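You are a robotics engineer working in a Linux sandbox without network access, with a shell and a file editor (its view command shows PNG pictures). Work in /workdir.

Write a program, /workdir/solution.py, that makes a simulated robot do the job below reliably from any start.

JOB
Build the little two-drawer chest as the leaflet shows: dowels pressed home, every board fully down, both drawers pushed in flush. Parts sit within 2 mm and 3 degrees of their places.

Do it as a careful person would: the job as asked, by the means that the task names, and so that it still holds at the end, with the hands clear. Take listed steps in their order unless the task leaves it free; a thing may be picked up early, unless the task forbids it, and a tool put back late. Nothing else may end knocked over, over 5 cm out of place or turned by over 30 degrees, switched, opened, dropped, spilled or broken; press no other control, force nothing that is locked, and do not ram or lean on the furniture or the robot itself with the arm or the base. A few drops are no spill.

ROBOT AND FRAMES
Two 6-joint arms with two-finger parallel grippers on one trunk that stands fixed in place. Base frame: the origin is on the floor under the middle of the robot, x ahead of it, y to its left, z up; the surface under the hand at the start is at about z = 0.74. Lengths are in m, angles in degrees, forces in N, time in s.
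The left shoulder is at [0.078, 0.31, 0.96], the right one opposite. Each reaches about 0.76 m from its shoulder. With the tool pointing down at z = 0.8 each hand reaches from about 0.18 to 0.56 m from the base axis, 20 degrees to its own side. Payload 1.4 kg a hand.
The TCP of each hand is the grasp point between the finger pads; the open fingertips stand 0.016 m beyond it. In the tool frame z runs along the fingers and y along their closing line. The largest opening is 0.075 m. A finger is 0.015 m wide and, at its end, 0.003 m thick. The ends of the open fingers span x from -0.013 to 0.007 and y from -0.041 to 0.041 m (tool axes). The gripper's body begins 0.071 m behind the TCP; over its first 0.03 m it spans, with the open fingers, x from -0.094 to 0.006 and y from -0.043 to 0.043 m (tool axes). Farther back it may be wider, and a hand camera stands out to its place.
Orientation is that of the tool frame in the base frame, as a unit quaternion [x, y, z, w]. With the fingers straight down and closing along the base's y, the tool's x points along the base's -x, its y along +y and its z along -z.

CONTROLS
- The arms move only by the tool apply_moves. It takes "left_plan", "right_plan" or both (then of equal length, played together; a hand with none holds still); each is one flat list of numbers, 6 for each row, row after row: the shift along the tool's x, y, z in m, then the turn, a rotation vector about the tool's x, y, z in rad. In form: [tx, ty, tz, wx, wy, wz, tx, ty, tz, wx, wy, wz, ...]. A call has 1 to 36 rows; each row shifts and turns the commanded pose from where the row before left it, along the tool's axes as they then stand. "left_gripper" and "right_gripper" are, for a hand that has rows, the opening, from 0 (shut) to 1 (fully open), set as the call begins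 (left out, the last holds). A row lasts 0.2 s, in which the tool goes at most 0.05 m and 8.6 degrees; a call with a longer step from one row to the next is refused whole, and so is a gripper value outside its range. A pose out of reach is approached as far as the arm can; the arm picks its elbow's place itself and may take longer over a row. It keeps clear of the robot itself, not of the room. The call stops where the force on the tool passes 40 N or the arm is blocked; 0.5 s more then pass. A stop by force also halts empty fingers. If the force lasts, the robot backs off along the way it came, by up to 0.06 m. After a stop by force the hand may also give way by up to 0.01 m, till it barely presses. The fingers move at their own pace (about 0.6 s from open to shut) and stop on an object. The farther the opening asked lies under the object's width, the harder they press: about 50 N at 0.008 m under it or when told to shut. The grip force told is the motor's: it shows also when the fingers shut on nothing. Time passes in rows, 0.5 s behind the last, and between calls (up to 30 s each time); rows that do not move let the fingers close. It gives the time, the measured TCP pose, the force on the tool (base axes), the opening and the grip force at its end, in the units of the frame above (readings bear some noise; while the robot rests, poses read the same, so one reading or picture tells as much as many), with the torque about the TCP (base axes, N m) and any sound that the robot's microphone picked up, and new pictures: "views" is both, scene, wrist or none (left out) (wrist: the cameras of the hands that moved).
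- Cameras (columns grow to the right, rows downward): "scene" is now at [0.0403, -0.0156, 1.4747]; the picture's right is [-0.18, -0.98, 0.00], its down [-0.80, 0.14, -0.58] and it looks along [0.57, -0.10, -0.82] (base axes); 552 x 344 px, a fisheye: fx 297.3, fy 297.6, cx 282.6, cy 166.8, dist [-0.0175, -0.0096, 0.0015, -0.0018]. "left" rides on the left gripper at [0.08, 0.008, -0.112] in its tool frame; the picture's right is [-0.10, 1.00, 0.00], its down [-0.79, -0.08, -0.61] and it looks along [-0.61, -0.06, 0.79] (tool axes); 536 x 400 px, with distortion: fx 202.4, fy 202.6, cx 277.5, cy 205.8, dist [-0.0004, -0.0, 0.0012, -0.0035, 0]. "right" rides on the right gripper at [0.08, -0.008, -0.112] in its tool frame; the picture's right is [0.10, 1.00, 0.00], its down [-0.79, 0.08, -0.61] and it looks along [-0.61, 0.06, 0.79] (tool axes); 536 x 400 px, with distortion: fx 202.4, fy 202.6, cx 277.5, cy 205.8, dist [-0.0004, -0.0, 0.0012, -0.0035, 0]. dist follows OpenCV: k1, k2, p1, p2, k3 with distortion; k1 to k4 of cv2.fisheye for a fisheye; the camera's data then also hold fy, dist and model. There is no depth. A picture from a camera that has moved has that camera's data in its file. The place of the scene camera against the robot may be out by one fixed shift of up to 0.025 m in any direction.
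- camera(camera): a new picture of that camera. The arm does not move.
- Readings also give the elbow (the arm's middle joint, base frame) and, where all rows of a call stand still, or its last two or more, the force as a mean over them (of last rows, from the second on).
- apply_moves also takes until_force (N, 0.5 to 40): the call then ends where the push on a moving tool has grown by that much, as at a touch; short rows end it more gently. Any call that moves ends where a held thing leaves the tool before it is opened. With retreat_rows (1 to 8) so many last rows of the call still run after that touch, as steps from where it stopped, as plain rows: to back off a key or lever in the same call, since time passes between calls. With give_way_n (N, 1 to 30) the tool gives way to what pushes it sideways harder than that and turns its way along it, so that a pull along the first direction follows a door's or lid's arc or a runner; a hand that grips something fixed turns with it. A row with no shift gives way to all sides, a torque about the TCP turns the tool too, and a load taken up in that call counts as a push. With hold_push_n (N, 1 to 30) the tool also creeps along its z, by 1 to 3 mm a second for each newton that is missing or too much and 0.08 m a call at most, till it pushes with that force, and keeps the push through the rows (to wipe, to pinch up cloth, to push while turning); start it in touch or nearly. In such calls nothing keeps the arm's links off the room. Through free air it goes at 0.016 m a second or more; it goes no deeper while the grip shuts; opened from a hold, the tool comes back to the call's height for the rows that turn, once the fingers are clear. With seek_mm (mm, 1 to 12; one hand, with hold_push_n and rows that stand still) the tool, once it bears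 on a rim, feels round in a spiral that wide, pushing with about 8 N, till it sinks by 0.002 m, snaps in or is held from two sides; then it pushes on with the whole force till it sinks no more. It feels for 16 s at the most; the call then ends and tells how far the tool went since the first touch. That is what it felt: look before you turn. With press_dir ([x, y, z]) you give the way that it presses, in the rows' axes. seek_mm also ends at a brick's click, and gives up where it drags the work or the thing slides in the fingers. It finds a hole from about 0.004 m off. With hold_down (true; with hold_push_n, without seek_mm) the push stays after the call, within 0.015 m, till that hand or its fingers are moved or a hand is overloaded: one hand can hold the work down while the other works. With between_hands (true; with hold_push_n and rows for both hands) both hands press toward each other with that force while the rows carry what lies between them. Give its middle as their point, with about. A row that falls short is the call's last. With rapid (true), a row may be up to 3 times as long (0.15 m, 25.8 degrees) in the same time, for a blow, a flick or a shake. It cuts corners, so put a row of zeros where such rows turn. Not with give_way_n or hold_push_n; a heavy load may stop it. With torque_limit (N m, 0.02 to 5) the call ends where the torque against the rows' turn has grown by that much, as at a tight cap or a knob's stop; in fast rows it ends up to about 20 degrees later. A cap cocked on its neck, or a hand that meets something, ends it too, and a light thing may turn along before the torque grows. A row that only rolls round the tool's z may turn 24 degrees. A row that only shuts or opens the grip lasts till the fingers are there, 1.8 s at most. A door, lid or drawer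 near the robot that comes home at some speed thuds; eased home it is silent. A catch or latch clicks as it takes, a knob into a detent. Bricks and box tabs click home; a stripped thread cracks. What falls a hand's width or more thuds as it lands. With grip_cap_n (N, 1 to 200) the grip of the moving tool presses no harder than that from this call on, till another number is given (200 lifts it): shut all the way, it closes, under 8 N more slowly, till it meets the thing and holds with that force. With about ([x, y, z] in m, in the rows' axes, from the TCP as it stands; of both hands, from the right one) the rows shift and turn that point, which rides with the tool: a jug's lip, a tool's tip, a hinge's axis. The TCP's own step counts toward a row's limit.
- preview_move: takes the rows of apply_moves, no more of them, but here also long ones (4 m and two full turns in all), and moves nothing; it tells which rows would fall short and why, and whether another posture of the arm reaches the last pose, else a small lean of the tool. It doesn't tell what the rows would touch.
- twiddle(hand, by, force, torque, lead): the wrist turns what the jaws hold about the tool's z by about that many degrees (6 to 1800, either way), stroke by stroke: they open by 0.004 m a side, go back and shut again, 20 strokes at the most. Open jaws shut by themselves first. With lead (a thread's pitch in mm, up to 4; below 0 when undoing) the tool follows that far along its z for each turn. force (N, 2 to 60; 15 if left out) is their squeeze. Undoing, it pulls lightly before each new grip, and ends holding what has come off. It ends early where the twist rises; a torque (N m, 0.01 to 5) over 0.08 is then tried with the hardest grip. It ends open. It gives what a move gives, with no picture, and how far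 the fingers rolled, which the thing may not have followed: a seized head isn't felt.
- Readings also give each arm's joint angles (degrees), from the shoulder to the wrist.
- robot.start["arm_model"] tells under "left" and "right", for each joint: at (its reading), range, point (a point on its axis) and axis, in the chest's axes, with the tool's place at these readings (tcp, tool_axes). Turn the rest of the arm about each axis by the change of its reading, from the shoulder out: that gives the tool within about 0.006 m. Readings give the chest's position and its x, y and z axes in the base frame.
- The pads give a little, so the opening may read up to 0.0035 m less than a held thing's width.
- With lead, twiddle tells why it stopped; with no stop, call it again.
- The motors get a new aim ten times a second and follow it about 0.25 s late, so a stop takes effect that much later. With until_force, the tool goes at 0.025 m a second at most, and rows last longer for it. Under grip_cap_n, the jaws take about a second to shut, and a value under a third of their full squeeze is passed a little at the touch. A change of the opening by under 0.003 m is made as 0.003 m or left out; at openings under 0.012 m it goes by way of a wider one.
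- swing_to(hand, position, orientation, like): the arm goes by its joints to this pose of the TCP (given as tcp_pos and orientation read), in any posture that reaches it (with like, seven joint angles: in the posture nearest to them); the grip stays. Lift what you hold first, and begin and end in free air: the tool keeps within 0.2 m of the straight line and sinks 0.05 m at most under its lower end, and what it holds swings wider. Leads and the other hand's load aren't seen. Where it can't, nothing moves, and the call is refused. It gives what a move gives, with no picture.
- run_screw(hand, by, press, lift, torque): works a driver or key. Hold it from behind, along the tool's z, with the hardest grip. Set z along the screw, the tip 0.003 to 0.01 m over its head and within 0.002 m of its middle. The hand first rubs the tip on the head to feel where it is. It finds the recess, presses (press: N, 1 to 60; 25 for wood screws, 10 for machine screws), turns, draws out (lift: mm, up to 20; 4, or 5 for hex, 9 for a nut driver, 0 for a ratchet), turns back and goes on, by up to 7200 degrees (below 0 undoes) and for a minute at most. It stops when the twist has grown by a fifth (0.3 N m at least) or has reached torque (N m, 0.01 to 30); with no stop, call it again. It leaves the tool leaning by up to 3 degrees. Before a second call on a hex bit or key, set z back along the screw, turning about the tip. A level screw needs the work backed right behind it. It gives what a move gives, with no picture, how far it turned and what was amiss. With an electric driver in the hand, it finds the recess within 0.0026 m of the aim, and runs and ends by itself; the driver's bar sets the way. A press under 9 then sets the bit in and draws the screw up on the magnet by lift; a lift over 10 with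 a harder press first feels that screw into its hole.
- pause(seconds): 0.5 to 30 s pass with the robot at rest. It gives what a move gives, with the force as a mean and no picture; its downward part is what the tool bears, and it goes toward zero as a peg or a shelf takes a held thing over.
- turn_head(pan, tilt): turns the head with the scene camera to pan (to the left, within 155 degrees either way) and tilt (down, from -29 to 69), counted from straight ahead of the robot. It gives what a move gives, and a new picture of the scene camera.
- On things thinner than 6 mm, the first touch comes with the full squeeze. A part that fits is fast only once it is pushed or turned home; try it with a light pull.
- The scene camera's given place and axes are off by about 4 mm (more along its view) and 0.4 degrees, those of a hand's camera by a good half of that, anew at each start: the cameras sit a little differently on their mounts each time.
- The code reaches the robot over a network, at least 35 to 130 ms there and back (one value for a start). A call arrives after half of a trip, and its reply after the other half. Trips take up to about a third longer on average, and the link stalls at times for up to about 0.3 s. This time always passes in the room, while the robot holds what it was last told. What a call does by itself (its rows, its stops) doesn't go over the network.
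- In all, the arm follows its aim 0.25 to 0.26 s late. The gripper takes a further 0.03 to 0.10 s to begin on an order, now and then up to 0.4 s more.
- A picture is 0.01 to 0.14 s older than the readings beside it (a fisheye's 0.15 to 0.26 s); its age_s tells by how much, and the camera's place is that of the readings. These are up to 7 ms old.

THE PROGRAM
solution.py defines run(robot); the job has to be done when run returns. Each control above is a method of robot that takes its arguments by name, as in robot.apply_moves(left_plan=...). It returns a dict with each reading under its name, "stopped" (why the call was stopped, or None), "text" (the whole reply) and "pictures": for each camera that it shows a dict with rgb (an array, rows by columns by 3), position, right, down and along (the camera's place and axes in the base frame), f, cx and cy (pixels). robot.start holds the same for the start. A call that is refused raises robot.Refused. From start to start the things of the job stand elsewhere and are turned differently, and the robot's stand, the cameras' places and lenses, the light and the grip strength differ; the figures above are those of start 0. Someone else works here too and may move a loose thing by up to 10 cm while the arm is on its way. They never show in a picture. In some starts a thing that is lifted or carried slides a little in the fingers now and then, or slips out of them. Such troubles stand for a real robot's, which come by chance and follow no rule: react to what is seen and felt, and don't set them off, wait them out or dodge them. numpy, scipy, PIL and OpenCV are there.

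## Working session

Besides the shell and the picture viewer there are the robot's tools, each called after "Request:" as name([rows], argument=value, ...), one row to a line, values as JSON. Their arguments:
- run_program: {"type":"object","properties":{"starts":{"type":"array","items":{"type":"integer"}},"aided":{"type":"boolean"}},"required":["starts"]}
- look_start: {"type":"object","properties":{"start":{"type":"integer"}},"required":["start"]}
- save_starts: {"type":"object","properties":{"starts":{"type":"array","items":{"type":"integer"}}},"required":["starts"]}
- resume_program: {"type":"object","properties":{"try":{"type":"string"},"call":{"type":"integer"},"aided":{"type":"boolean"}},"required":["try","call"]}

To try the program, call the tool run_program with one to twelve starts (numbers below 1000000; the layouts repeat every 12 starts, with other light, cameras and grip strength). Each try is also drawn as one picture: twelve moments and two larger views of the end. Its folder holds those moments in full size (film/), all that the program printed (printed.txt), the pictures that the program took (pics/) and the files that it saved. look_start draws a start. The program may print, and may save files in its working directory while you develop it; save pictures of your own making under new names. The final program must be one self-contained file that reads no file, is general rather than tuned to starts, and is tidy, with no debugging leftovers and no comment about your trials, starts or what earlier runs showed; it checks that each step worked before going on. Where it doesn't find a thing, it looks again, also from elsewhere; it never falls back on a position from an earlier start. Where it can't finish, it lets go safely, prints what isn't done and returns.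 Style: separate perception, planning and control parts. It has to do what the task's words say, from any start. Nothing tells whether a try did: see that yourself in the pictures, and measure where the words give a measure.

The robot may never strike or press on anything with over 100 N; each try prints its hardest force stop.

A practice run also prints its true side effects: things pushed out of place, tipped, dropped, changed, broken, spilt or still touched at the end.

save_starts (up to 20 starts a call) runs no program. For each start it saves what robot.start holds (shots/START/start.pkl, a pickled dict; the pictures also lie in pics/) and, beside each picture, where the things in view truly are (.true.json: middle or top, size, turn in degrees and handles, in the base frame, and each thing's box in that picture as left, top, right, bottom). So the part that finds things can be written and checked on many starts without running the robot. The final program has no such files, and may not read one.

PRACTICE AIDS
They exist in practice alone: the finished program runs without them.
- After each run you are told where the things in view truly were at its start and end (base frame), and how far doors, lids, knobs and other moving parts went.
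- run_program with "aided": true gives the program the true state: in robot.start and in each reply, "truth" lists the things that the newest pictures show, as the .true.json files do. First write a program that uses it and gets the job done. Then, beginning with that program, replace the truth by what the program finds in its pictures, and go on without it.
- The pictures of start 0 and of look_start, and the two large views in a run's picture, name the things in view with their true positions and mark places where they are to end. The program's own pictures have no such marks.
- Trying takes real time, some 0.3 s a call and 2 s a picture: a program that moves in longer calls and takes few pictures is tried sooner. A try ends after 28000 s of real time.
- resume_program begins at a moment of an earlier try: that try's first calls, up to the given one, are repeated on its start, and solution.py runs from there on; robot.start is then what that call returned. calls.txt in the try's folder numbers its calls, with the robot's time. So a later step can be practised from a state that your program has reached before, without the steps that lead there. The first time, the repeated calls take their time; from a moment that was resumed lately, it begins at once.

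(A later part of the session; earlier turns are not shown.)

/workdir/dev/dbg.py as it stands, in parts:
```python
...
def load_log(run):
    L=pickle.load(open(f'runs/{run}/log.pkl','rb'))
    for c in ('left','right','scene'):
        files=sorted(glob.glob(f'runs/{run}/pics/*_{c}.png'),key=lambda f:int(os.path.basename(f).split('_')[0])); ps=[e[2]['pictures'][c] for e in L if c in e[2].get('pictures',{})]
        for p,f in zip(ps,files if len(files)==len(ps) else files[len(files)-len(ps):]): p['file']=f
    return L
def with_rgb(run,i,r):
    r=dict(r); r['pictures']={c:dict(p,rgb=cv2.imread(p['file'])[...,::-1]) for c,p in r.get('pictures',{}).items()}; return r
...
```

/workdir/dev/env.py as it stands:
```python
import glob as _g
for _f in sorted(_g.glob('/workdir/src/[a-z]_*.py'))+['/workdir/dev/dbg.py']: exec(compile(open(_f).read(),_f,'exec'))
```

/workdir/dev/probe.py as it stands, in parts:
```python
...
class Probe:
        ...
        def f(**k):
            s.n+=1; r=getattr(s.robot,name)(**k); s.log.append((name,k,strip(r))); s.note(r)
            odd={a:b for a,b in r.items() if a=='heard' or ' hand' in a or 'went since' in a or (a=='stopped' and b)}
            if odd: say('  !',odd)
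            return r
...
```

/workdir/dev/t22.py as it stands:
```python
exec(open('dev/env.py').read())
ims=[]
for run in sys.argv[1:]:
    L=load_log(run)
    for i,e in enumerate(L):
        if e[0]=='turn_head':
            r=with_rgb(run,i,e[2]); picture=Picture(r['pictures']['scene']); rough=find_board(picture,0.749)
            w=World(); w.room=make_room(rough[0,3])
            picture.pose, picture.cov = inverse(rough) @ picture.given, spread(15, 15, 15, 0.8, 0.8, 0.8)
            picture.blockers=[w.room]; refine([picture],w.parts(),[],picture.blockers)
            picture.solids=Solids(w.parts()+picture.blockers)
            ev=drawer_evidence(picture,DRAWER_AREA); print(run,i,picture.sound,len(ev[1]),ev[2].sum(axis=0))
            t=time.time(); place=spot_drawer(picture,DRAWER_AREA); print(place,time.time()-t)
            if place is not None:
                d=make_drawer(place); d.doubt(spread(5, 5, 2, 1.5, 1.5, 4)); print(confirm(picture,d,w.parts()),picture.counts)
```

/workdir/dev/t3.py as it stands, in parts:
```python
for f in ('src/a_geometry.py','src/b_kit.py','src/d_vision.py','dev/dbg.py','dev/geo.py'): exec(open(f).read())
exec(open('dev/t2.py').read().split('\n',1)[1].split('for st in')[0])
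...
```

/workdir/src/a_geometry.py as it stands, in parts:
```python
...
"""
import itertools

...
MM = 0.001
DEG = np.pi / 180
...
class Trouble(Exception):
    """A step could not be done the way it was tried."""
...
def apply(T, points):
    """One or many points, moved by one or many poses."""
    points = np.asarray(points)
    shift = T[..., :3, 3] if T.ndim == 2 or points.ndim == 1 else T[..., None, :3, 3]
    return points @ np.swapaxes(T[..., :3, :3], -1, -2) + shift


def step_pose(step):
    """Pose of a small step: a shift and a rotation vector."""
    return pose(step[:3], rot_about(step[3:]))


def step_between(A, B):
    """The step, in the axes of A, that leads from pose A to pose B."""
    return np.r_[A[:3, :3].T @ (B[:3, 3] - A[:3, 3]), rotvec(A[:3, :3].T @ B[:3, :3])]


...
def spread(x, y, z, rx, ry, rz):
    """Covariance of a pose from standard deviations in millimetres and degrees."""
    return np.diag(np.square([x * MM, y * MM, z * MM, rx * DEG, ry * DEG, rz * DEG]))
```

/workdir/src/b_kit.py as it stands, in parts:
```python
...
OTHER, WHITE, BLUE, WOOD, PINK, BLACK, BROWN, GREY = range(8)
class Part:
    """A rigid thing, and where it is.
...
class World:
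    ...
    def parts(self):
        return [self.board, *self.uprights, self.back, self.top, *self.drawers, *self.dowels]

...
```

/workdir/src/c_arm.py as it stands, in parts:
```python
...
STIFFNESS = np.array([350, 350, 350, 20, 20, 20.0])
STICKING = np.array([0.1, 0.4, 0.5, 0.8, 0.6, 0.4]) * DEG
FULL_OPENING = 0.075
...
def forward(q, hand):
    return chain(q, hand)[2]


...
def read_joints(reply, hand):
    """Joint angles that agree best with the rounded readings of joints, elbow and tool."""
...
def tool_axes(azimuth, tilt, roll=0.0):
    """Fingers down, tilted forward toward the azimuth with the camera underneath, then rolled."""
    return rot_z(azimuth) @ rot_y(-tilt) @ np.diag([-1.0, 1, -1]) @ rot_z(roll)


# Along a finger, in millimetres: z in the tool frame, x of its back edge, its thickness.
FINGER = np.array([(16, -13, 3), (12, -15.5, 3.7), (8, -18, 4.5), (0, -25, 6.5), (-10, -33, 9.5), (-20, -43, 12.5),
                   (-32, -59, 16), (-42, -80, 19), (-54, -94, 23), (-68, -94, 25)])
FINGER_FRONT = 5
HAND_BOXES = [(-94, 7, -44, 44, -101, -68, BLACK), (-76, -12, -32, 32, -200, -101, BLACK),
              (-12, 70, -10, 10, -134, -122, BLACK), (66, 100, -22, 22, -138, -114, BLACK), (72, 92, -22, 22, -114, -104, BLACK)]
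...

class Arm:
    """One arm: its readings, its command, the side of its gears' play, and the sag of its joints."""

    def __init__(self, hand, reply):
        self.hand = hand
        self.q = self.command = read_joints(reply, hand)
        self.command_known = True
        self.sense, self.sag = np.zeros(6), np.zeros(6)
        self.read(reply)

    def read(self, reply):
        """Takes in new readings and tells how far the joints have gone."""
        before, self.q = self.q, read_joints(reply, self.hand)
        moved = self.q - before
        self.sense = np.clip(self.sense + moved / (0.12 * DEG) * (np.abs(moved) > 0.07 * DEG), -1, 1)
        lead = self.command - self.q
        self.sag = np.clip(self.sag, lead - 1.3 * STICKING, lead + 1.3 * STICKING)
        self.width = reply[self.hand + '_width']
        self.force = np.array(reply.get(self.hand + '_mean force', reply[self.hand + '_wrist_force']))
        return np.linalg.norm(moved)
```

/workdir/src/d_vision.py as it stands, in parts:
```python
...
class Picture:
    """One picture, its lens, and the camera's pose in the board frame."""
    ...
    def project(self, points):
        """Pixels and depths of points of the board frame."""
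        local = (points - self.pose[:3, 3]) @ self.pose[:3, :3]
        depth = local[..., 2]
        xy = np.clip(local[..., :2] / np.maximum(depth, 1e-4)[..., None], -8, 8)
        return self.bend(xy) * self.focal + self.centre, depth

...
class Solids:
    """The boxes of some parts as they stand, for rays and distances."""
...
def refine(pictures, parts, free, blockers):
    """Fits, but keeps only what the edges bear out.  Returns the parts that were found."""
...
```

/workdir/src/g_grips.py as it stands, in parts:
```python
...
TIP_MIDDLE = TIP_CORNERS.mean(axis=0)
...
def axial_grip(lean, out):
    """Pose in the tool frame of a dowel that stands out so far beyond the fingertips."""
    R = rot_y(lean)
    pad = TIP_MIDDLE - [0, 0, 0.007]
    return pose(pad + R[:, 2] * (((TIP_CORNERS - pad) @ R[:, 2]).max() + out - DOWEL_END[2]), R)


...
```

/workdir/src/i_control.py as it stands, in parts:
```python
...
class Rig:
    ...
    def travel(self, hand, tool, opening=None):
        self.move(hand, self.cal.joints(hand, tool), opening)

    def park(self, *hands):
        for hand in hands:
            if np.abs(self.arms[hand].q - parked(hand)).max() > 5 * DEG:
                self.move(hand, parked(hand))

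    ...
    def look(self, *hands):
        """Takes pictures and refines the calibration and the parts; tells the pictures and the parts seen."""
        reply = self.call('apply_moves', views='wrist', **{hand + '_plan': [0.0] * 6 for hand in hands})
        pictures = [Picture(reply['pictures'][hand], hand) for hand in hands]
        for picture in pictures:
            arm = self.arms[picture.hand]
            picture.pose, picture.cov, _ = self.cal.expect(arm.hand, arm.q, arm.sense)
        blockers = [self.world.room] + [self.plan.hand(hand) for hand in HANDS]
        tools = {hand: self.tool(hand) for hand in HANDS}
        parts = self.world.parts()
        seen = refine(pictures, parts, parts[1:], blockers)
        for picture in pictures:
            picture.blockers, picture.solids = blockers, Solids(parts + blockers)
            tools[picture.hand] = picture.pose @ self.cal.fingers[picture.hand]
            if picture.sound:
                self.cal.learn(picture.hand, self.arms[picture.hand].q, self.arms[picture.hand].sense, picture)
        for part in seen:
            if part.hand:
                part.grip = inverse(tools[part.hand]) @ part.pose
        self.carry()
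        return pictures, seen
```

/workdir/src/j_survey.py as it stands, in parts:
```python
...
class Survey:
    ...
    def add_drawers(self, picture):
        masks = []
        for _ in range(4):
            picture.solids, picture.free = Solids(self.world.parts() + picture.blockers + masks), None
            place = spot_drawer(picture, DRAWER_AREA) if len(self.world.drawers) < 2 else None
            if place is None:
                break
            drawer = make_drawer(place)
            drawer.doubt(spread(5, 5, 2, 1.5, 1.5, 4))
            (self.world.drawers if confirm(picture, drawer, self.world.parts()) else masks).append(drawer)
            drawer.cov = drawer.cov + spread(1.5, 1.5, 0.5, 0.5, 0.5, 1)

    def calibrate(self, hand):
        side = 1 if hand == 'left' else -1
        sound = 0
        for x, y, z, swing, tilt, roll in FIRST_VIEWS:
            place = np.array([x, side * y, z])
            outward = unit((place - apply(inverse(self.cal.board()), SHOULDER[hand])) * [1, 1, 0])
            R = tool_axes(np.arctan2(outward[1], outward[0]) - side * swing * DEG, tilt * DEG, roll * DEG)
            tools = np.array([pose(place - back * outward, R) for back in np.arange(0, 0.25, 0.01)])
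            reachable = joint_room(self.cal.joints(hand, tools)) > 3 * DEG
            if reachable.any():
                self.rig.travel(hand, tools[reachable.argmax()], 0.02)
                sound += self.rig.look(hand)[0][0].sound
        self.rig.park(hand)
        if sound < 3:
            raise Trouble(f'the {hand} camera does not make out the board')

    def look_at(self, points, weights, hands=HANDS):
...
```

View /tmp/a.png

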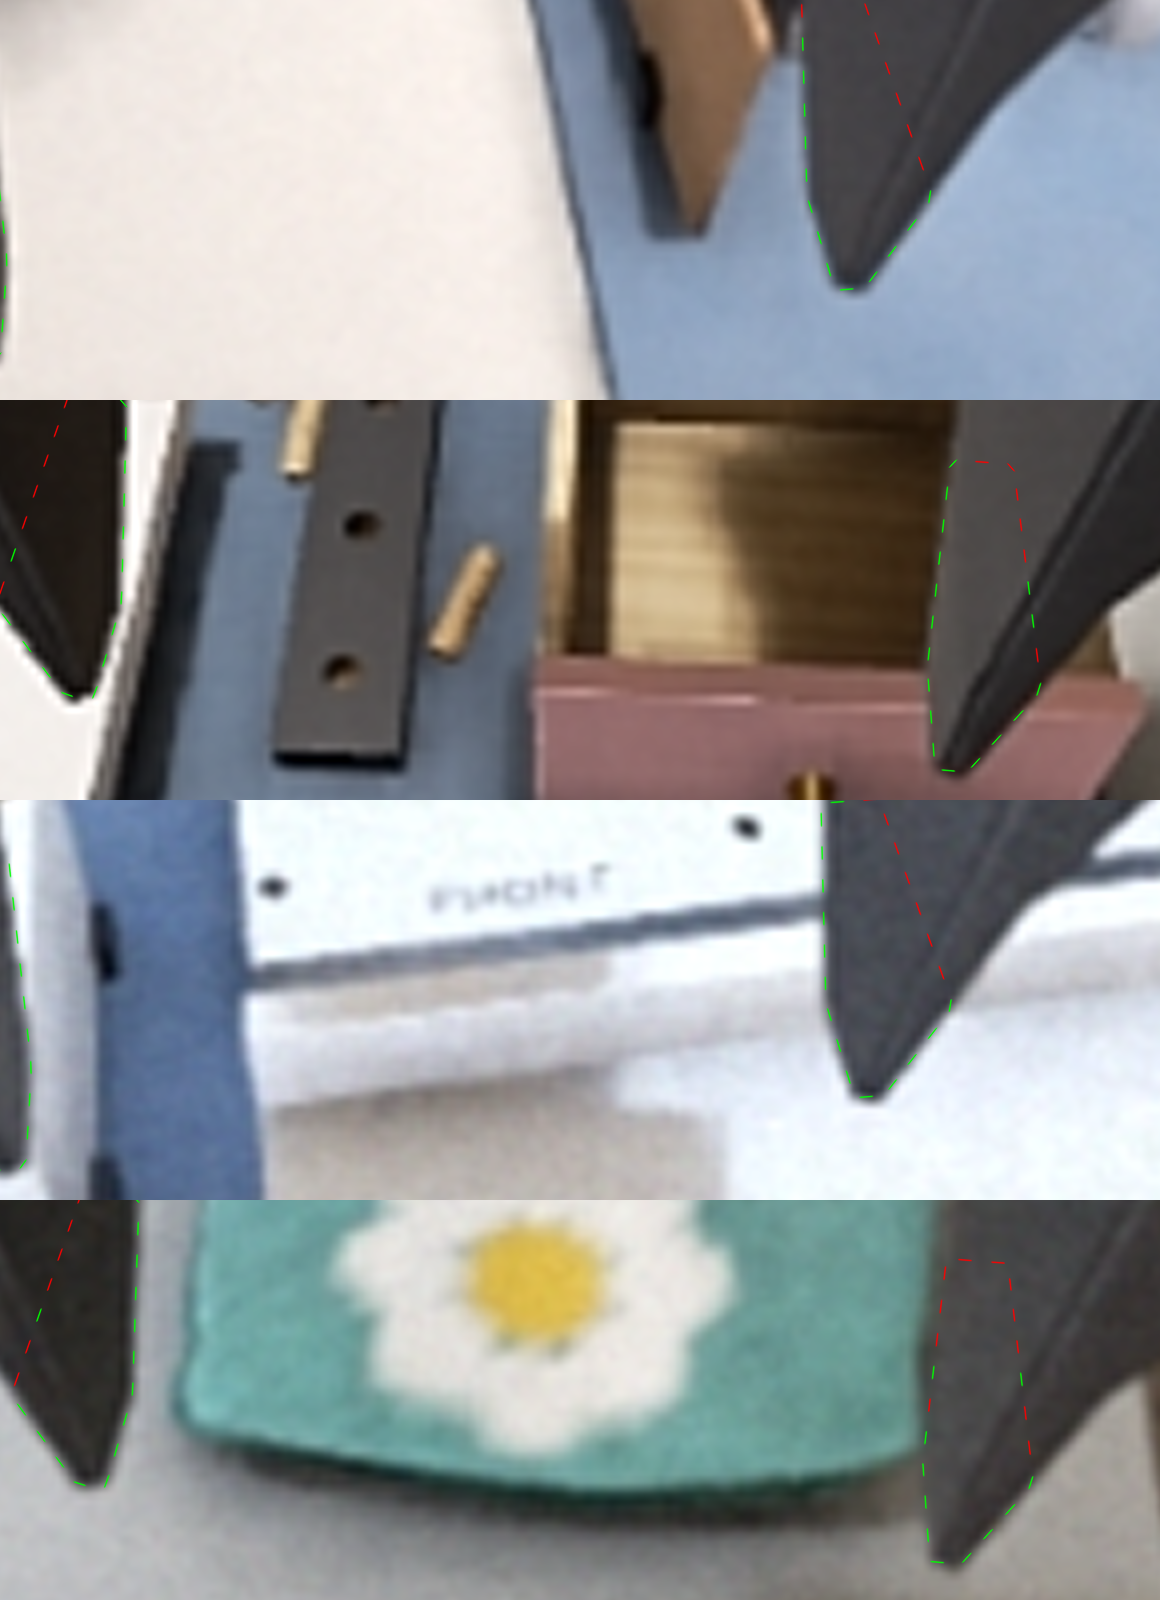

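```bash
cd /workdir; grep -n -i "finger\|pad\b\|TIP" dev/geo.py dev/t1[0-9].py dev/x[3-7].py dev/cell0.py dev/t[2-9].py | cut -c1-220 | head -40; ls runs; cat dev/x4.py | cut -c1-260
```

```text
dev/x3.py:3:    seat=inverse(c.cal.fingers[h]); a=unit(np.subtract(target,cam)); d=unit(np.array([0,0,1.])-a*a[2])
dev/x3.py:18:            r=c.go(h,T,pad=1,views='wrist'); c.look(h,reply=r); n+=1
dev/x3.py:24:            c.go('right',B@pose([0.42,0.02,0.90],tool_axes(20*DEG,10*DEG,roll*DEG)),grip=w,pad=3); c.look('right','left')
dev/x3.py:28:        r=c.go('left',view(c,'left',[-0.29,0.10,0.05],[-0.1,0,0.02],0,-0.75),pad=1,views='wrist') if 0 else None
dev/x4.py:9:        c.go(h,shifted(tool_at(np.array([-0.06,-0.178,0.032])),[0,0,0.02]),pad=1); c.look(h,free=[d]); c.shot('over'); print(c.q['d'],d.pose[:3,3],d.pose[:3,2])
dev/x4.py:11:        r=c.qgo(h,[backward(a.command,h)],pad=4,grip=0); print('w',a.width,r['right_grasp_force'])
dev/x4.py:13:        G=c.cal.fingers[h]; hold=lambda:inverse(G)@d.grip
dev/x4.py:18:        c.go(h,tool_for(hole+[0,0,0.06])); c.go(h,tool_for(hole+[0,0,0.008]),step=0.01,pad=1)
dev/x4.py:19:        d.cov=spread(.7,.7,.7,2,2,1); c.look(h,free=[d]); c.shot('hover'); tip=lambda:((apply(c.tool(h)@hold(),[0,0,-0.015])-hole)*1e3).round(1); print('hover',tip(),c.q['d']); c.tr('dowel')
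dev/x4.py:22:            r=c.push(h,tool_for(hole+[-0.004,0,0]),F,pt,step=0.004,pad=1); print('land',tip(),c.felt(h,pt).round(1),a.force)
dev/x4.py:23:        d.cov=spread(.7,.7,.7,2,2,1); c.look(h,free=[d]); c.shot('land'); print(tip())
dev/x4.py:25:            e=tip()[:2]
dev/x4.py:26:            if tip()[2]<-1.5: break
dev/x4.py:27:            r=c.push(h,tool_for(hole),np.r_[-unit(e)*(1+0.5*i),-4],pt,step=0.003,pad=1); print('drag',tip(),c.felt(h,pt).round(1),a.force)
dev/x4.py:28:        d.cov=spread(.7,.7,.7,2,2,1); c.look(h,free=[d]); c.shot('in'); print(tip())
dev/x4.py:30:            r=c.push(h,tool_for(hole+[0,0,tip()[2]*MM]),[0,0,-F],pt,step=0.004,pad=2); print('press',F,tip(),c.felt(h,pt).round(1),a.force,r.get('sound'))
dev/x4.py:31:        d.cov=spread(.7,.7,2,2,2,1); c.look(h,free=[d]); c.shot('home'); print(tip())
dev/x4.py:32:        r=c.push(h,c.tool(h),[0,0,6],pt,step=0.004,pad=2); print('pull',tip(),c.felt(h,pt).round(1),a.force)
dev/x4.py:33:        c.push(h,c.tool(h),[0,0,0],pt); c.qgo(h,[backward(a.command,h)],pad=3,grip=0.02); d.hand=None
dev/x4.py:34:        c.go(h,shifted(c.tool(h),[0,0,0.03]),pad=1,views='both'); d.cov=spread(.3,.3,2,1,1,1); c.look(h,free=[d]); c.shot('end'); print(d.pose[:3,3],d.pose[:3,2]); c.tr('dowel')
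dev/x5.py:10:        c.go(h,shifted(T,[0,0,0.03]),pad=1); c.look(h,free=[d]); c.shot('over'); c.keep('over')
dev/x5.py:11:        T=tool_at(apply(d.pose,[0,0,0.015])); c.go(h,T,step=0.008,pad=1); print('err',(step_between(T,c.tool(h))*1e3)[:3].round(1))
dev/x5.py:12:        r=c.qgo(h,[backward(a.command,h)],pad=4,grip=0); print('w',a.width,r['right_grasp_force'])
dev/x5.py:15:        c.go(h,pose([0.043,-0.08,0.017+0.045],R)); c.go(h,pose([0.043,-0.08,0.017+0.036],R),pad=1)
dev/x5.py:18:            print(n,'foot',(apply(H,[0,0,-0.015])*1e3).round(1),'ang',(np.arctan2(-H[0,2],-H[2,2])/DEG).round(1),c.q['d'],'tipB',(apply(c.tool(h)@H,[0,0,-0.015])*1e3).round(1),a.force,a.width)
dev/x5.py:24:            c.push(h,tool_for(P),[0,0,-F],pt,step=0.004,pad=1); see('z%d'%F)
dev/x5.py:26:            c.push(h,tool_for(P),[F,0,-10],pt,step=0.004,pad=1); see('x%d'%F)
dev/x5.py:28:            c.push(h,tool_for(P),[F,0,-10],pt,step=0.004,pad=1); see('x%d'%F)
dev/x6.py:9:        tip=lambda:((apply(c.tool(h)@c.hold(d),[0,0,-0.015])-hole)*1e3).round(1)
dev/x6.py:10:        c.go(h,tool_for(hole+[0,0,0.02]),step=0.015); c.go(h,tool_for(hole+[0,0,0.006]),step=0.005,pad=1); see('hover'); print('hover',tip())
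dev/x6.py:11:        c.go(h,tool_for(hole+[0,0,-0.002]),step=0.003,pad=1); see('land'); print('land',tip())
dev/x6.py:13:        t0=c.last['t']; r=c.call('apply_moves',right_plan=[0.0]*6*10,hold_push_n=10,seek_mm=6,press_dir=[float(v) for v in dirn]); print(r['t']-t0,r['text'][r['text'].find('head pan'):][20:]); k=tip(); see('
dev/x6.py:15:            t0=c.last['t']; r=c.call('apply_moves',right_plan=[0.0]*6*10,hold_push_n=F,press_dir=[float(v) for v in dirn]); print(F,round(r['t']-t0,1),r['text'][r['text'].find('head pan'):][25:]); k=tip(); s
dev/x7.py:16:                r=c.go(h,T,pad=1,views='wrist'); p,=c.look(h,reply=r); n+=1; out.append((len(c.log)-1,p.pose,c.tool('right'),c.arms['right'].width))
dev/x7.py:24:            c.go('right',B@pose([0.40,-0.12,0.90],tool_axes(25*DEG,15*DEG,roll*DEG)),grip=w,pad=2); c.look('right')
dev/cell0.py:38:    def qgo(s,h,qs,step=0.035,turn=6,pad=0,grip=None,**k):
dev/cell0.py:39:        rows,end=s.rows(h,qs,step,turn); rows+=[np.zeros(6)]*pad
dev/cell0.py:68:    def settle(s,h,T,tol=0.4*MM,n=5,point=(0,0,TIP),say=False,**k):
dev/cell0.py:94:                r=s.go(h,pose(p,R),pad=1,views='wrist'); pic,=s.look(h,reply=r)
dev/cell0.py:97:    def push(s,h,T,F,point=(0,0,TIP),**k):
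002_start3
003_start0
004_start0
005_start0
006_start0
007_start0
008_start0
009_start1
009_start15
009_start3
010_start0
010_start1
010_start10
010_start11
010_start2
010_start3
010_start4
010_start5
010_start6
010_start7
010_start8
010_start9
011_start0
012_start0
013_start6
014_start10
015_start22
016_start22
017_start22
018_start22
019_start22
020_start24
020_start35
def run(robot):
    c=Cell(robot); c.verbose=False; h='right'; a=c.arms[h]
    try:
        c.begin()
        d=make_dowel('d'); d.pose=pose([-0.06,-0.178,0.017]); d.cov=spread(1,1,3,3,3,1); c.parts.append(d)
        R=tool_axes(10*DEG,20*DEG); top=np.array([0,0,9.])*MM
        def tool_at(p): return pose(p-R@top,R)      # dowel's top end 9 mm along the tool
        c.go(h,shifted(tool_at(np.array([-0.06,-0.178,0.032])),[0,0,0.1]),grip=0.022)
        c.go(h,shifted(tool_at(np.array([-0.06,-0.178,0.032])),[0,0,0.02]),pad=1); c.look(h,free=[d]); c.shot('over'); print(c.q['d'],d.pose[:3,3],d.pose[:3,2])
        T=pose(apply(d.pose,[0,0,0.015])-R@np.array([-3,0,7])*MM,R); c.settle(h,T,tol=1*MM,n=3,say=True)
        r=c.qgo(h,[backward(a.command,h)],pad=4,grip=0); print('w',a.width,r['right_grasp_force'])
        d.hand=h; d.grip=inverse(c.cal.camera(h,a.q,a.sense))@d.pose; d.cov=spread(1,1,1,2,2,1); c.look(h,free=[d]); c.shot('grip')
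        G=c.cal.fingers[h]; hold=lambda:inverse(G)@d.grip
        c.go(h,shifted(T,[0,0,0.07]),step=0.01)
        hole=np.array([*HOLES[0],17])*MM
        def tool_for(p):
            H=hold(); Rt=rot_about(np.cross(R@H[:3,2],[0,0,1]))@R; return pose(p-Rt@apply(H,[0,0,-0.015]),Rt)
        c.go(h,tool_for(hole+[0,0,0.06])); c.go(h,tool_for(hole+[0,0,0.008]),step=0.01,pad=1)
        d.cov=spread(.7,.7,.7,2,2,1); c.look(h,free=[d]); c.shot('hover'); tip=lambda:((apply(c.tool(h)@hold(),[0,0,-0.015])-hole)*1e3).round(1); print('hover',tip(),c.q['d']); c.tr('dowel')
        pt=apply(hold(),[0,0,-0.015])
        for F in ([0,0,-3],):
            r=c.push(h,tool_for(hole+[-0.004,0,0]),F,pt,step=0.004,pad=1); print('land',tip(),c.felt(h,pt).round(1),a.force)
        d.cov=spread(.7,.7,.7,2,2,1); c.look(h,free=[d]); c.shot('land'); print(tip())
        for i in range(6):
            e=tip()[:2]
            if tip()[2]<-1.5: break
            r=c.push(h,tool_for(hole),np.r_[-unit(e)*(1+0.5*i),-4],pt,step=0.003,pad=1); print('drag',tip(),c.felt(h,pt).round(1),a.force)
        d.cov=spread(.7,.7,.7,2,2,1); c.look(h,free=[d]); c.shot('in'); print(tip())
        for F in (8,12,16,22,28,32):
            r=c.push(h,tool_for(hole+[0,0,tip()[2]*MM]),[0,0,-F],pt,step=0.004,pad=2); print('press',F,tip(),c.felt(h,pt).round(1),a.force,r.get('sound'))
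        d.cov=spread(.7,.7,2,2,2,1); c.look(h,free=[d]); c.shot('home'); print(tip())
        r=c.push(h,c.tool(h),[0,0,6],pt,step=0.004,pad=2); print('pull',tip(),c.felt(h,pt).round(1),a.force)
        c.push(h,c.tool(h),[0,0,0],pt); c.qgo(h,[backward(a.command,h)],pad=3,grip=0.02); d.hand=None
        c.go(h,shifted(c.tool(h),[0,0,0.03]),pad=1,views='both'); d.cov=spread(.3,.3,2,1,1,1); c.look(h,free=[d]); c.shot('end'); print(d.pose[:3,3],d.pose[:3,2]); c.tr('dowel')
    finally: c.save(); montage(c.ims,3,'m.png')
```

```bash
cd /workdir; ls runs/019_start22 runs/019_start22/pics | tr '\n' ' '; python3 - <<'EOF'
import cv2,glob,numpy as np
fs=sorted(glob.glob('/workdir/runs/019_start22/pics/*_left.png'))[-12:]
ims=[cv2.putText(cv2.imread(f)[::-1,::-1].copy(),f[-12:],(5,15),0,.5,(0,255,255)) for f in fs]
cv2.imwrite('/tmp/a.png',cv2.resize(np.vstack([np.hstack(ims[i:i+4]) for i in range(0,12,4)]),None,fx=.7,fy=.7,interpolation=cv2.INTER_AREA))
EOF
```

```text
runs/019_start22: calls.txt film film.png log.pkl out.pkl pics printed.txt solution.py  runs/019_start22/pics: 026_right.json 026_right.png 030_left.json 030_left.png 032_left.json 032_left.png 036_right.json 036_right.png 037_left.json 037_left.png 041_right.json 041_right.png 045_right.json 045_right.png Traceback (most recent call last):
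  File "<stdin>", line 4, in <module>
    return _nx.concatenate(arrs, 1, dtype=dtype, casting=casting)
           ~~~~~~~~~~~~~~~^^^^^^^^^^^^^^^^^^^^^^^^^^^^^^^^^^^^^^^
ValueError: need at least one array to concatenate
```

View /tmp/a.png

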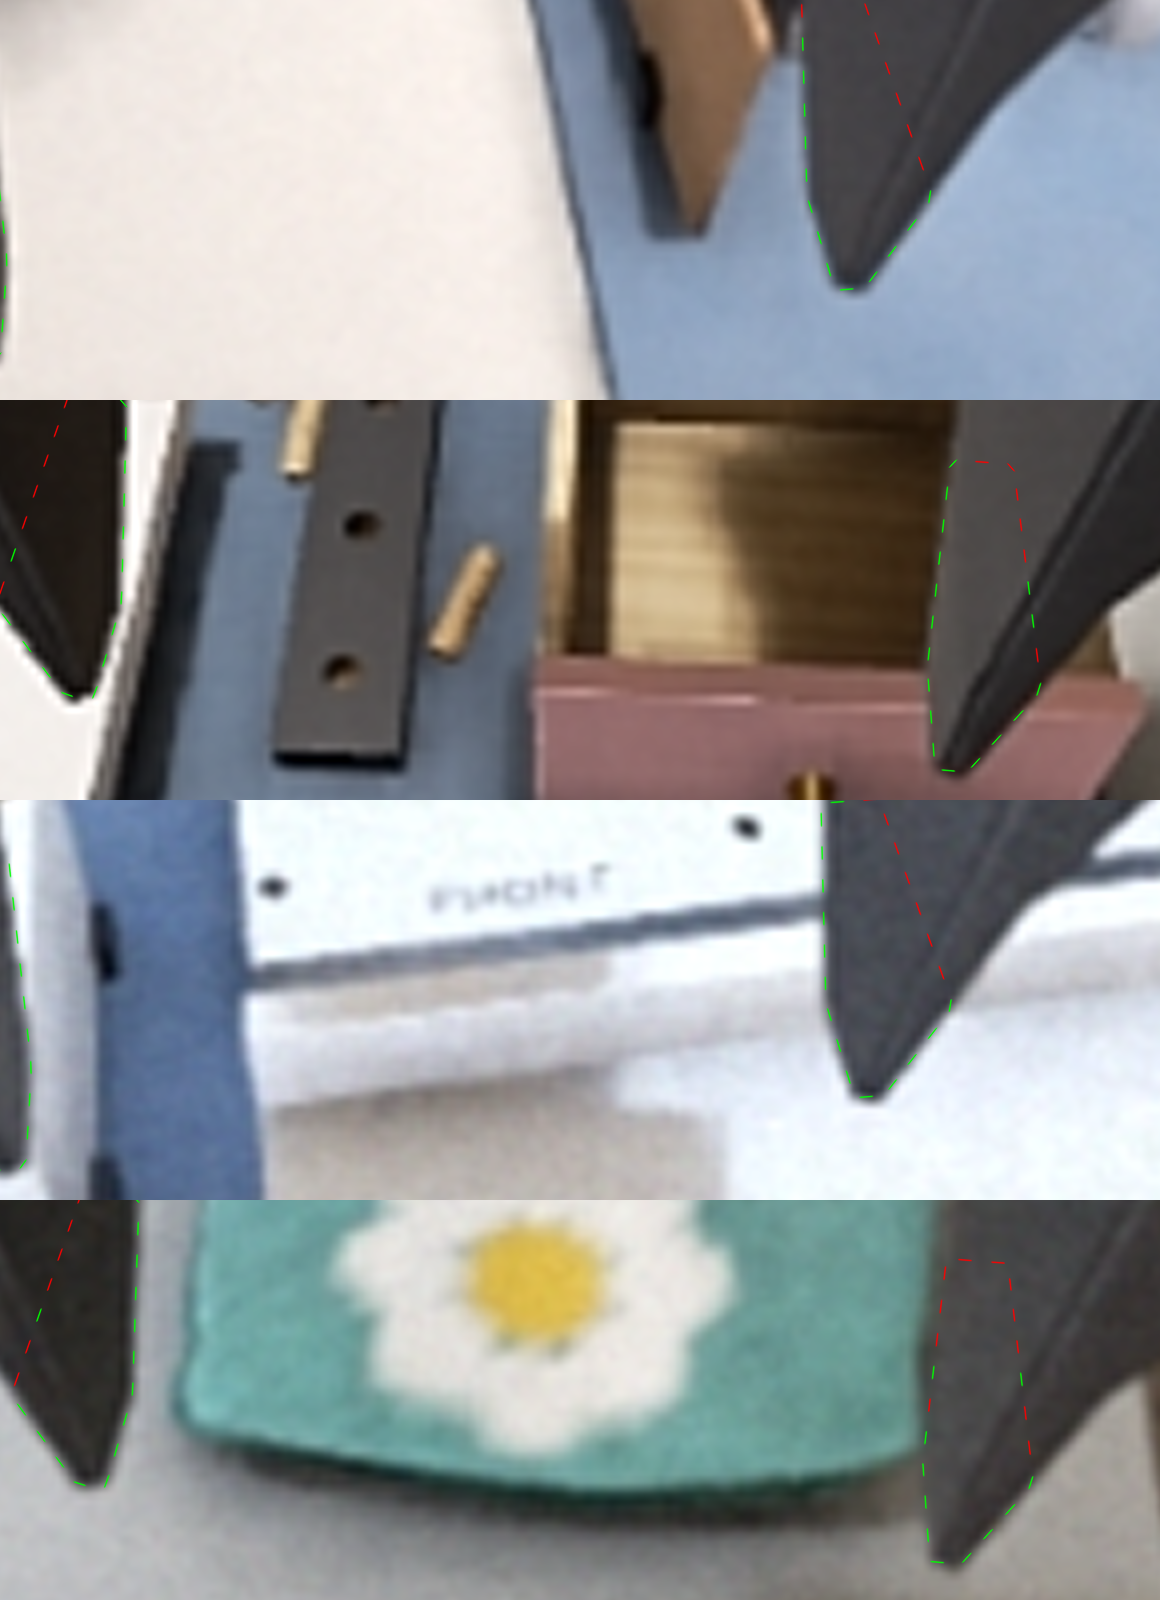

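```bash
cd /workdir; python3 - <<'EOF'
import cv2,glob,numpy as np
fs=sorted(glob.glob('/workdir/runs/019_start22/pics/*_left.png'))
ims=[cv2.resize(cv2.imread(f)[::-1,::-1][60:360,100:440].copy(),None,fx=1.5,fy=1.5,interpolation=cv2.INTER_CUBIC) for f in fs]
cv2.imwrite('/tmp/b.png',np.hstack(ims))
EOF
```

```text
(no output)
```

View /tmp/b.png

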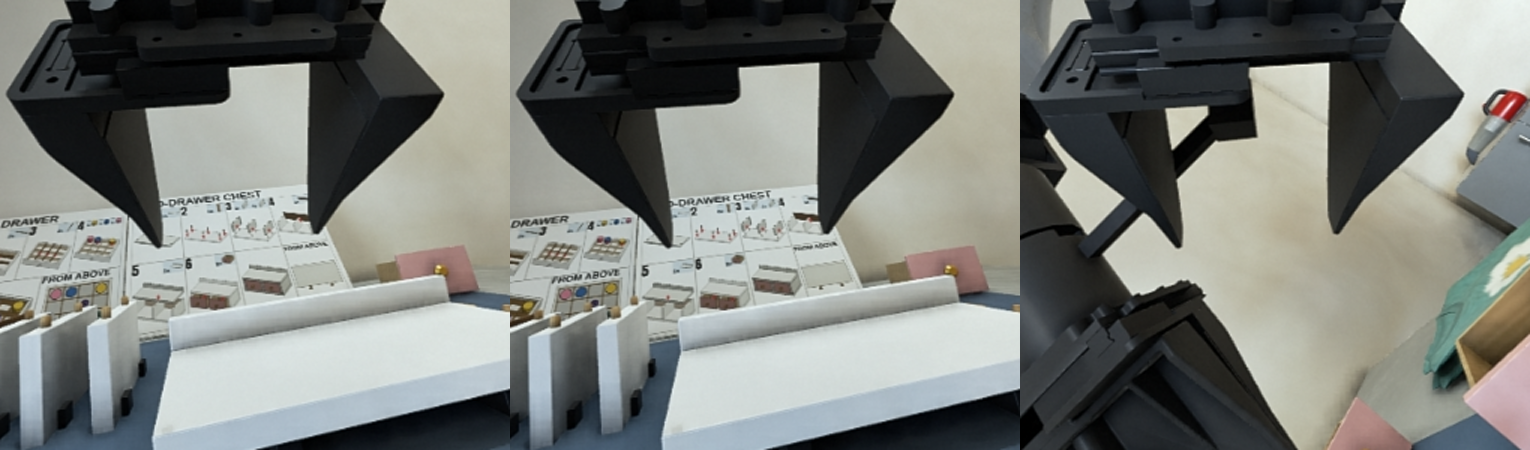

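```bash
cd /workdir; cat dev/x7.py | cut -c1-250 | sed -n 1,28p; ls runs/018_start22/pics runs/013_start6/pics runs/012_start0/pics | grep png | tr '\n' ' '; cat runs/019_start22/printed.txt | tail -5 | cut -c1-300
```

```text
def run(robot):
    c=Cell(robot); c.load('015_start22/over'); c.parts.pop(); out=[]
    try:
        rng=np.random.default_rng(0); c.go('right',shifted(c.tool('right'),[-0.03,0,0.12])); c.park('right')
        pts=np.array([[x,y,z] for b in hand_boxes(0.075) for x in b[0:2] for y in b[2:4] for z in b[4:6]])*MM
        h='left'
        def tour(N,tg,dirs,dist,ok):
            n=0
            for it in range(100000):
                if n>=N: break
                tgt=np.array(tg()); cam=tgt+rng.uniform(*dist)*unit(dirs())
                T=view(c,h,cam,tgt,rng.uniform(-1.5,1.5),rng.uniform(-0.6,-0.3)); q=c.cal.joints(h,T)
                if joint_room(q)<3*DEG: continue
                q0=c.arms[h].q
                if not all(ok(apply(c.cal.tool(h,q0+(q-q0)*s),pts)) for s in np.linspace(0,1,10)): continue
                r=c.go(h,T,pad=1,views='wrist'); p,=c.look(h,reply=r); n+=1; out.append((len(c.log)-1,p.pose,c.tool('right'),c.arms['right'].width))
            print(n,it)
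        high=lambda P:np.all(P[:,2]>np.where(P[:,0]>-0.2,0.10,0.03))
        tour(3,lambda:[-0.09,0.322,0.005],lambda:[rng.uniform(-1,0),rng.uniform(0.2,1),rng.uniform(0.5,1.5)],(0.13,0.2),high)
        tour(3,lambda:[-0.06,0.27,0.005],lambda:[rng.uniform(-1,-0.5),rng.uniform(-0.3,0.2),rng.uniform(0.5,1.5)],(0.13,0.2),high)
        tour(2,lambda:[-0.12,0.05,0.01],lambda:[rng.uniform(-1,-0.7),rng.uniform(0,0.6),rng.uniform(0.1,0.35)],(0.15,0.25),high)
        c.park('left'); B=inverse(c.cal.board())
        for roll,w in ((0,0.0),(90,0.02),(-70,0.02)):
            c.go('right',B@pose([0.40,-0.12,0.90],tool_axes(25*DEG,15*DEG,roll*DEG)),grip=w,pad=2); c.look('right')
            R=apply(c.tool('right'),np.r_[pts,[[-0.044,0,-0.2],[-0.044,0,-0.26]]])
            tour(2,lambda:apply(c.tool('right'),[0,0,-0.08]),lambda:[rng.uniform(-.5,.5),1,rng.uniform(-0.2,0.6)],(0.2,0.28),lambda P:high(P) and np.linalg.norm(P[:,None]-R,axis=2).min()>0.06)
            c.park('left')
    finally: c.save(); pickle.dump(out,open('out.pkl','wb'))
000_left.png 000_right.png 000_scene.png 000_left.png 000_right.png 000_scene.png 003_scene.png 004_left.png 006_left.png 007_left.png 009_left.png 010_left.png 013_right.png 015_right.png 016_right.png 018_right.png 019_right.png 022_right.png 023_right.png 025_right.png 026_right.png 028_right.png 030_right.png 031_right.png 033_right.png 034_right.png 035_right.png 037_right.png 038_right.png 040_right.png 041_right.png 043_right.png 045_right.png 046_right.png 047_right.png 049_right.png 050_right.png 051_right.png 053_right.png 059_right.png 060_left.png 035_right.png 038_right.png 040_right.png 043_right.png 045_right.png 048_right.png 050_right.png 053_right.png    ! 26 None [('left hand out of reach, approached as far as the arm can', 'row 13 (row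 13: the arm would meet the other arm; short by 0.014 m and 3.0 degrees)')]
1 99999
   ! 27 None [('left hand out of reach, approached as far as the arm can', "row 15 (row 15: the arm would meet the robot's body; short by 0.003 m and 1.0 degrees)")]
0 99999
0 99999
```

```bash
cd /workdir; python3 - <<'EOF'
import cv2,glob,numpy as np
fs=['runs/013_start6/pics/060_left.png','runs/013_start6/pics/059_right.png']
import os
fs=[f for f in fs if os.path.exists(f)] or glob.glob('runs/012_start0/pics/0[56]*_left.png')+glob.glob('runs/012_start0/pics/059_right.png')
print(fs)
ims=[cv2.resize((255*(cv2.imread(f)[::-1,::-1][100:330,130:400]/255.)**.6).astype(np.uint8),None,fx=2.8,fy=2.8,interpolation=cv2.INTER_CUBIC) for f in fs]
cv2.imwrite('/tmp/b.png',np.hstack(ims))
EOF
```

```text
['runs/013_start6/pics/060_left.png', 'runs/013_start6/pics/059_right.png']
```

View /tmp/b.png

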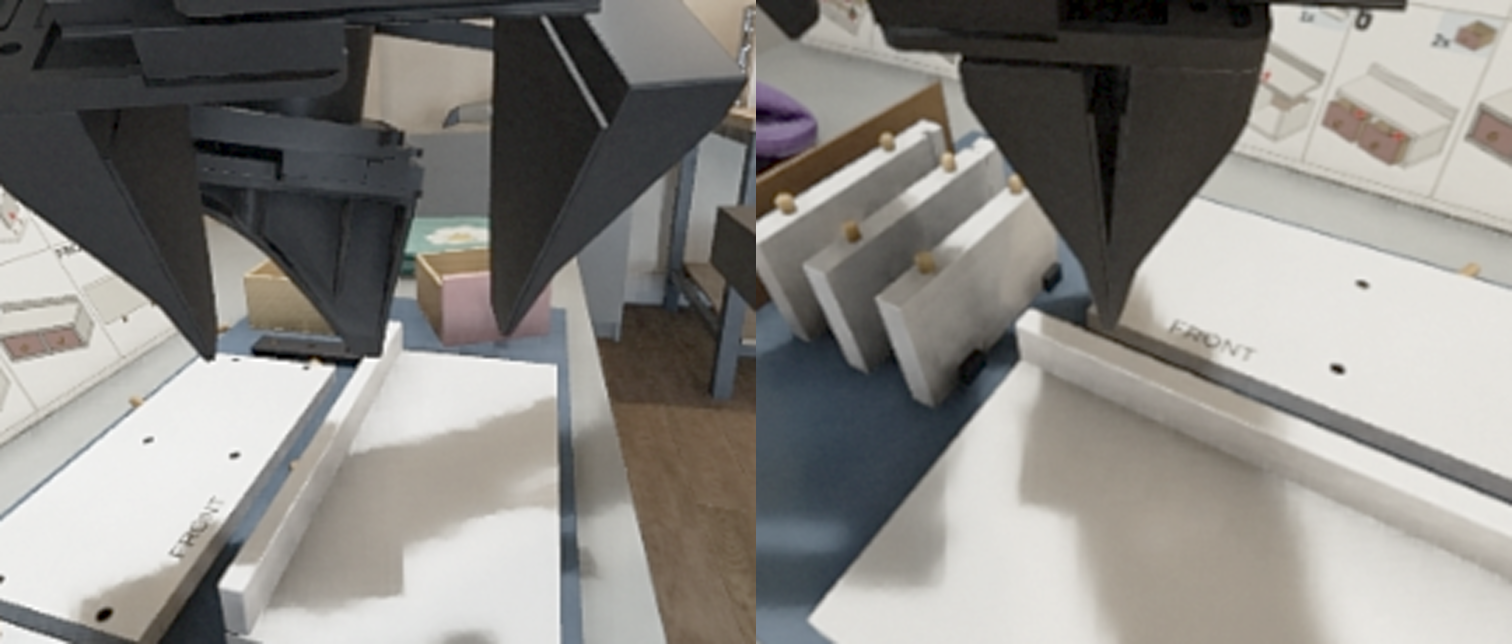

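```bash
cd /workdir; cat > /tmp/m.py <<'EOF'
exec(open('dev/env.py').read())
L=load_log('013_start6'); i=[k for k,e in enumerate(L) if 'left' in e[2].get('pictures',{})][-1]
r=with_rgb('013_start6',i,L[i][2]); p=Picture(r['pictures']['left'],'left'); print(r['pictures']['left']['file'])
rr=[e[2] for e in L[:i+1] if 'right_tcp_pos' in e[2]][-1]; T=forward(read_joints(rr,'right'),'right')
pts=np.array([(5,0,16),(-13,0,16),(-25,0,0),(-43,0,-20),(-59,0,-32),(-94,0,-54),(5,0,-54)])*MM
px,d=p.project(apply(T,pts)); print(d[0]); 
im=cv2.resize((255*(p.rgb/255.)**.5).astype(np.uint8)[...,::-1],None,fx=8,fy=8,interpolation=cv2.INTER_CUBIC)
tip=p.size-1-np.array([130+377/2.8-.5,100+355/2.8-.5]); px=px-px[0]+tip
cv2.polylines(im,[((px+.5)*8).astype(np.int32)],True,(0,255,0),1)
cv2.imwrite('/tmp/b.png',im[::-1,::-1][140*8:240*8,190*8:300*8])
EOF
python3 /tmp/m.py
```

```text
runs/013_start6/pics/060_left.png
0.2507292661254968
```

View /tmp/b.png

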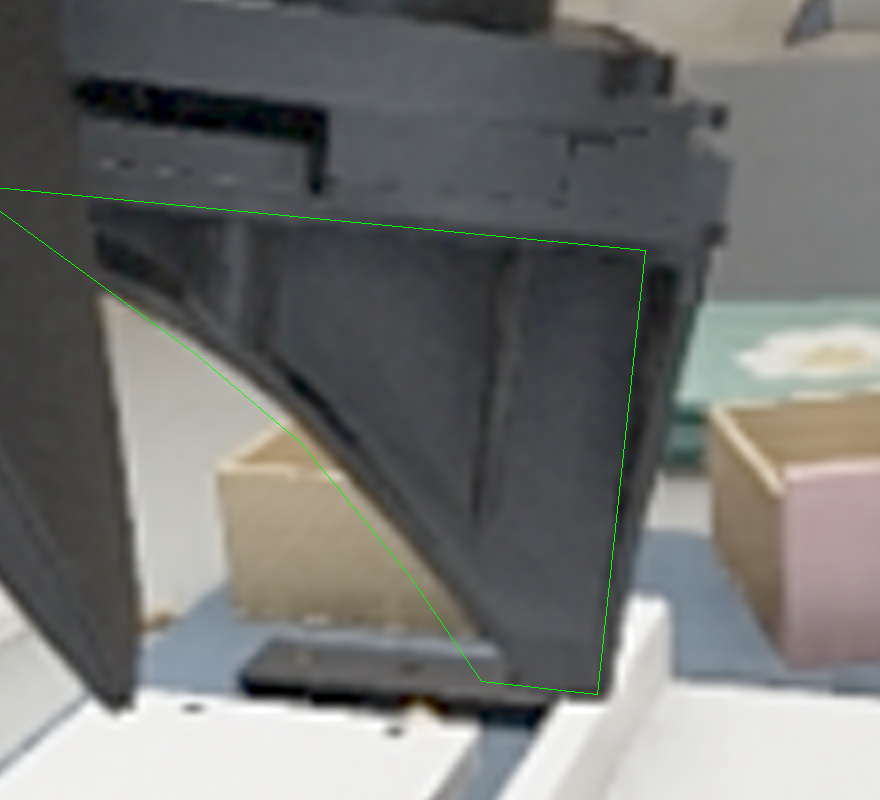

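```bash
cd /workdir; python3 - <<'EOF'
import re
def sub(f,a,b,n=1):
    s=open(f).read(); assert a in s,(f,a); open(f,'w').write(s.replace(a,b) if n==0 else s.replace(a,b,n))
sub('src/c_arm.py','''FINGER = np.array([(16, -13, 3), (12, -15.5, 3.7), (8, -18, 4.5), (0, -25, 6.5), (-10, -33, 9.5), (-20, -43, 12.5),
                   (-32, -59, 16), (-42, -80, 19), (-54, -94, 23), (-68, -94, 25)])
FINGER_FRONT = 5''','''FINGER = np.array([(16, -6, 3), (12, -10, 3.7), (8, -13.5, 4.5), (0, -20.5, 6.2), (-10, -30, 9.5), (-20, -41, 12.5),
                   (-32, -58, 16), (-42, -80, 19), (-54, -94, 23), (-68, -94, 25)])
FINGER_FRONT = 6''')
sub('src/c_arm.py','STICKING = np.array([0.1, 0.4, 0.5, 0.8, 0.6, 0.4]) * DEG','STICKING = np.array([0.06, 0.28, 0.1, 0.45, 0.4, 0.38]) * DEG')
sub('src/c_arm.py','''class Arm:''','''def make_fingertips(width, at):
    """The ends of both fingers, as their camera sees them."""
    half = width / MM / 2 + 0.4
    corners = np.array([(x, half + y, z) for z, back, thick in ((16, -5.5, 2.75), (2, -18.5, 5.5))
                        for x in (back, 5.2) for y in (0, thick)])
    return Part('fingertips', rounds=[(corners * [1, side, 1], BLACK) for side in (1, -1)], at=at)


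class Arm:''')
sub('src/a_geometry.py','import itertools','import copy\nimport itertools')
open('src/f_search.py','a').write('''

def spot_fingers(picture, width, at):
    """How far the open fingers stand from their expected pose in the camera's frame; or None."""
    view = copy.copy(picture)
    view.pose, view.cov = np.eye(4), spread(0.01, 0.01, 0.01, 0.001, 0.001, 0.001)
    tips = make_fingertips(width, at)
    tips.cov = spread(2.5, 2, 2.5, 0.2, 0.2, 0.2)
    body = Part('body', HAND_BOXES[:1], at=at, edges=False)
    return step_between(at, tips.pose) if refine([view], [tips], [tips], [body]) else None
''')
sub('src/j_survey.py','''        sound = 0
''','''        sound, offsets = 0, []
''')
sub('src/j_survey.py','''                self.rig.travel(hand, tools[reachable.argmax()], 0.02)
                sound += self.rig.look(hand)[0][0].sound
        self.rig.park(hand)
        if sound < 3:
            raise Trouble(f'the {hand} camera does not make out the board')
''','''                self.rig.travel(hand, tools[reachable.argmax()], FULL_OPENING)
                picture = self.rig.look(hand)[0][0]
                sound += picture.sound
                offsets.append(spot_fingers(picture, self.rig.arms[hand].width, self.cal.fingers[hand]))
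        self.rig.park(hand)
        offsets = [offset for offset in offsets if offset is not None]
        if sound < 3 or not offsets:
            raise Trouble(f'the {hand} camera does not make out the board and the fingers')
        self.cal.fingers[hand] = self.cal.fingers[hand] @ step_pose(np.median(offsets, axis=0))
''')
sub('src/j_survey.py',"Solids(self.world.parts() + picture.blockers + masks)","Solids(self.world.parts() + masks)")
sub('src/i_control.py',"blockers, Solids(parts + blockers)","blockers, Solids(parts + blockers[1:])")
sub('src/g_grips.py',"pad = TIP_MIDDLE - [0, 0, 0.007]","pad = TIP_MIDDLE - [0.002, 0, 0.007]")
EOF
cat > /tmp/c.py <<'EOF'
exec(open('dev/env.py').read())
poly=np.array([(6,-30),(6,16)]+[(x,z) for z,x,_ in FINGER[:6]])
for t in (-28,-15,-6,0,6,15,30,45):
    R=tool_axes(0,t*DEG); P=np.c_[poly[:,0],0*poly[:,0],poly[:,1]]@R.T; lev=P[:,2].min()+3.3
    xs=[a[0]+(b[0]-a[0])*(lev-a[2])/(b[2]-a[2]) for a,b in zip(P,P[1:]) if (a[2]-lev)*(b[2]-lev)<0]
    mid=np.mean(xs); o=(R@[0,0,16])[0]; print((t,round((mid-o)/R[0,0],1),round(np.ptp(xs)/2,1)),end=', ')
EOF
python3 /tmp/c.py; python3 - <<'EOF'
import re
s=open('/workdir/dev/t22.py').read().replace('Solids(w.parts()+picture.blockers)','Solids(w.parts())'); open('/workdir/dev/t22.py','w').write(s)
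EOF
python3 dev/t22.py 020_start35 020_start24 | grep -v '^ \['
```

```text
(-28, np.float64(-8.0), np.float64(8.0)), (-15, np.float64(-2.9), np.float64(8.6)), (-6, np.float64(-2.2), np.float64(7.9)), (0, np.float64(-1.7), np.float64(7.6)), (6, np.float64(-0.7), np.float64(7.0)), (15, np.float64(0.4), np.float64(6.3)), (30, np.float64(3.8), np.float64(3.8)), (45, np.float64(6.0), np.float64(3.3)), 020_start35 3 True 6008 [363.3092 272.1034]
[[ 0.6603  0.751   0.     -0.1594]
True {<__main__.Part object at 0x7fc16e96a650>: (16, 15)}
020_start35 43 True 7242 [802.356  281.3383]
[[ 0.6828  0.7306  0.     -0.1602]
True {<__main__.Part object at 0x7fc16e9ba090>: (22, 19)}
020_start24 3 True 6162 [495.3454 276.0077]
[[ 1.      0.0033  0.     -0.1351]
True {<__main__.Part object at 0x7fc16e698af0>: (21, 18)}
020_start24 43 True 7327 [1095.2253  305.2438]
[[ 0.9999  0.0109  0.     -0.1364]
True {<__main__.Part object at 0x7fc18792b2f0>: (26, 24)}
```

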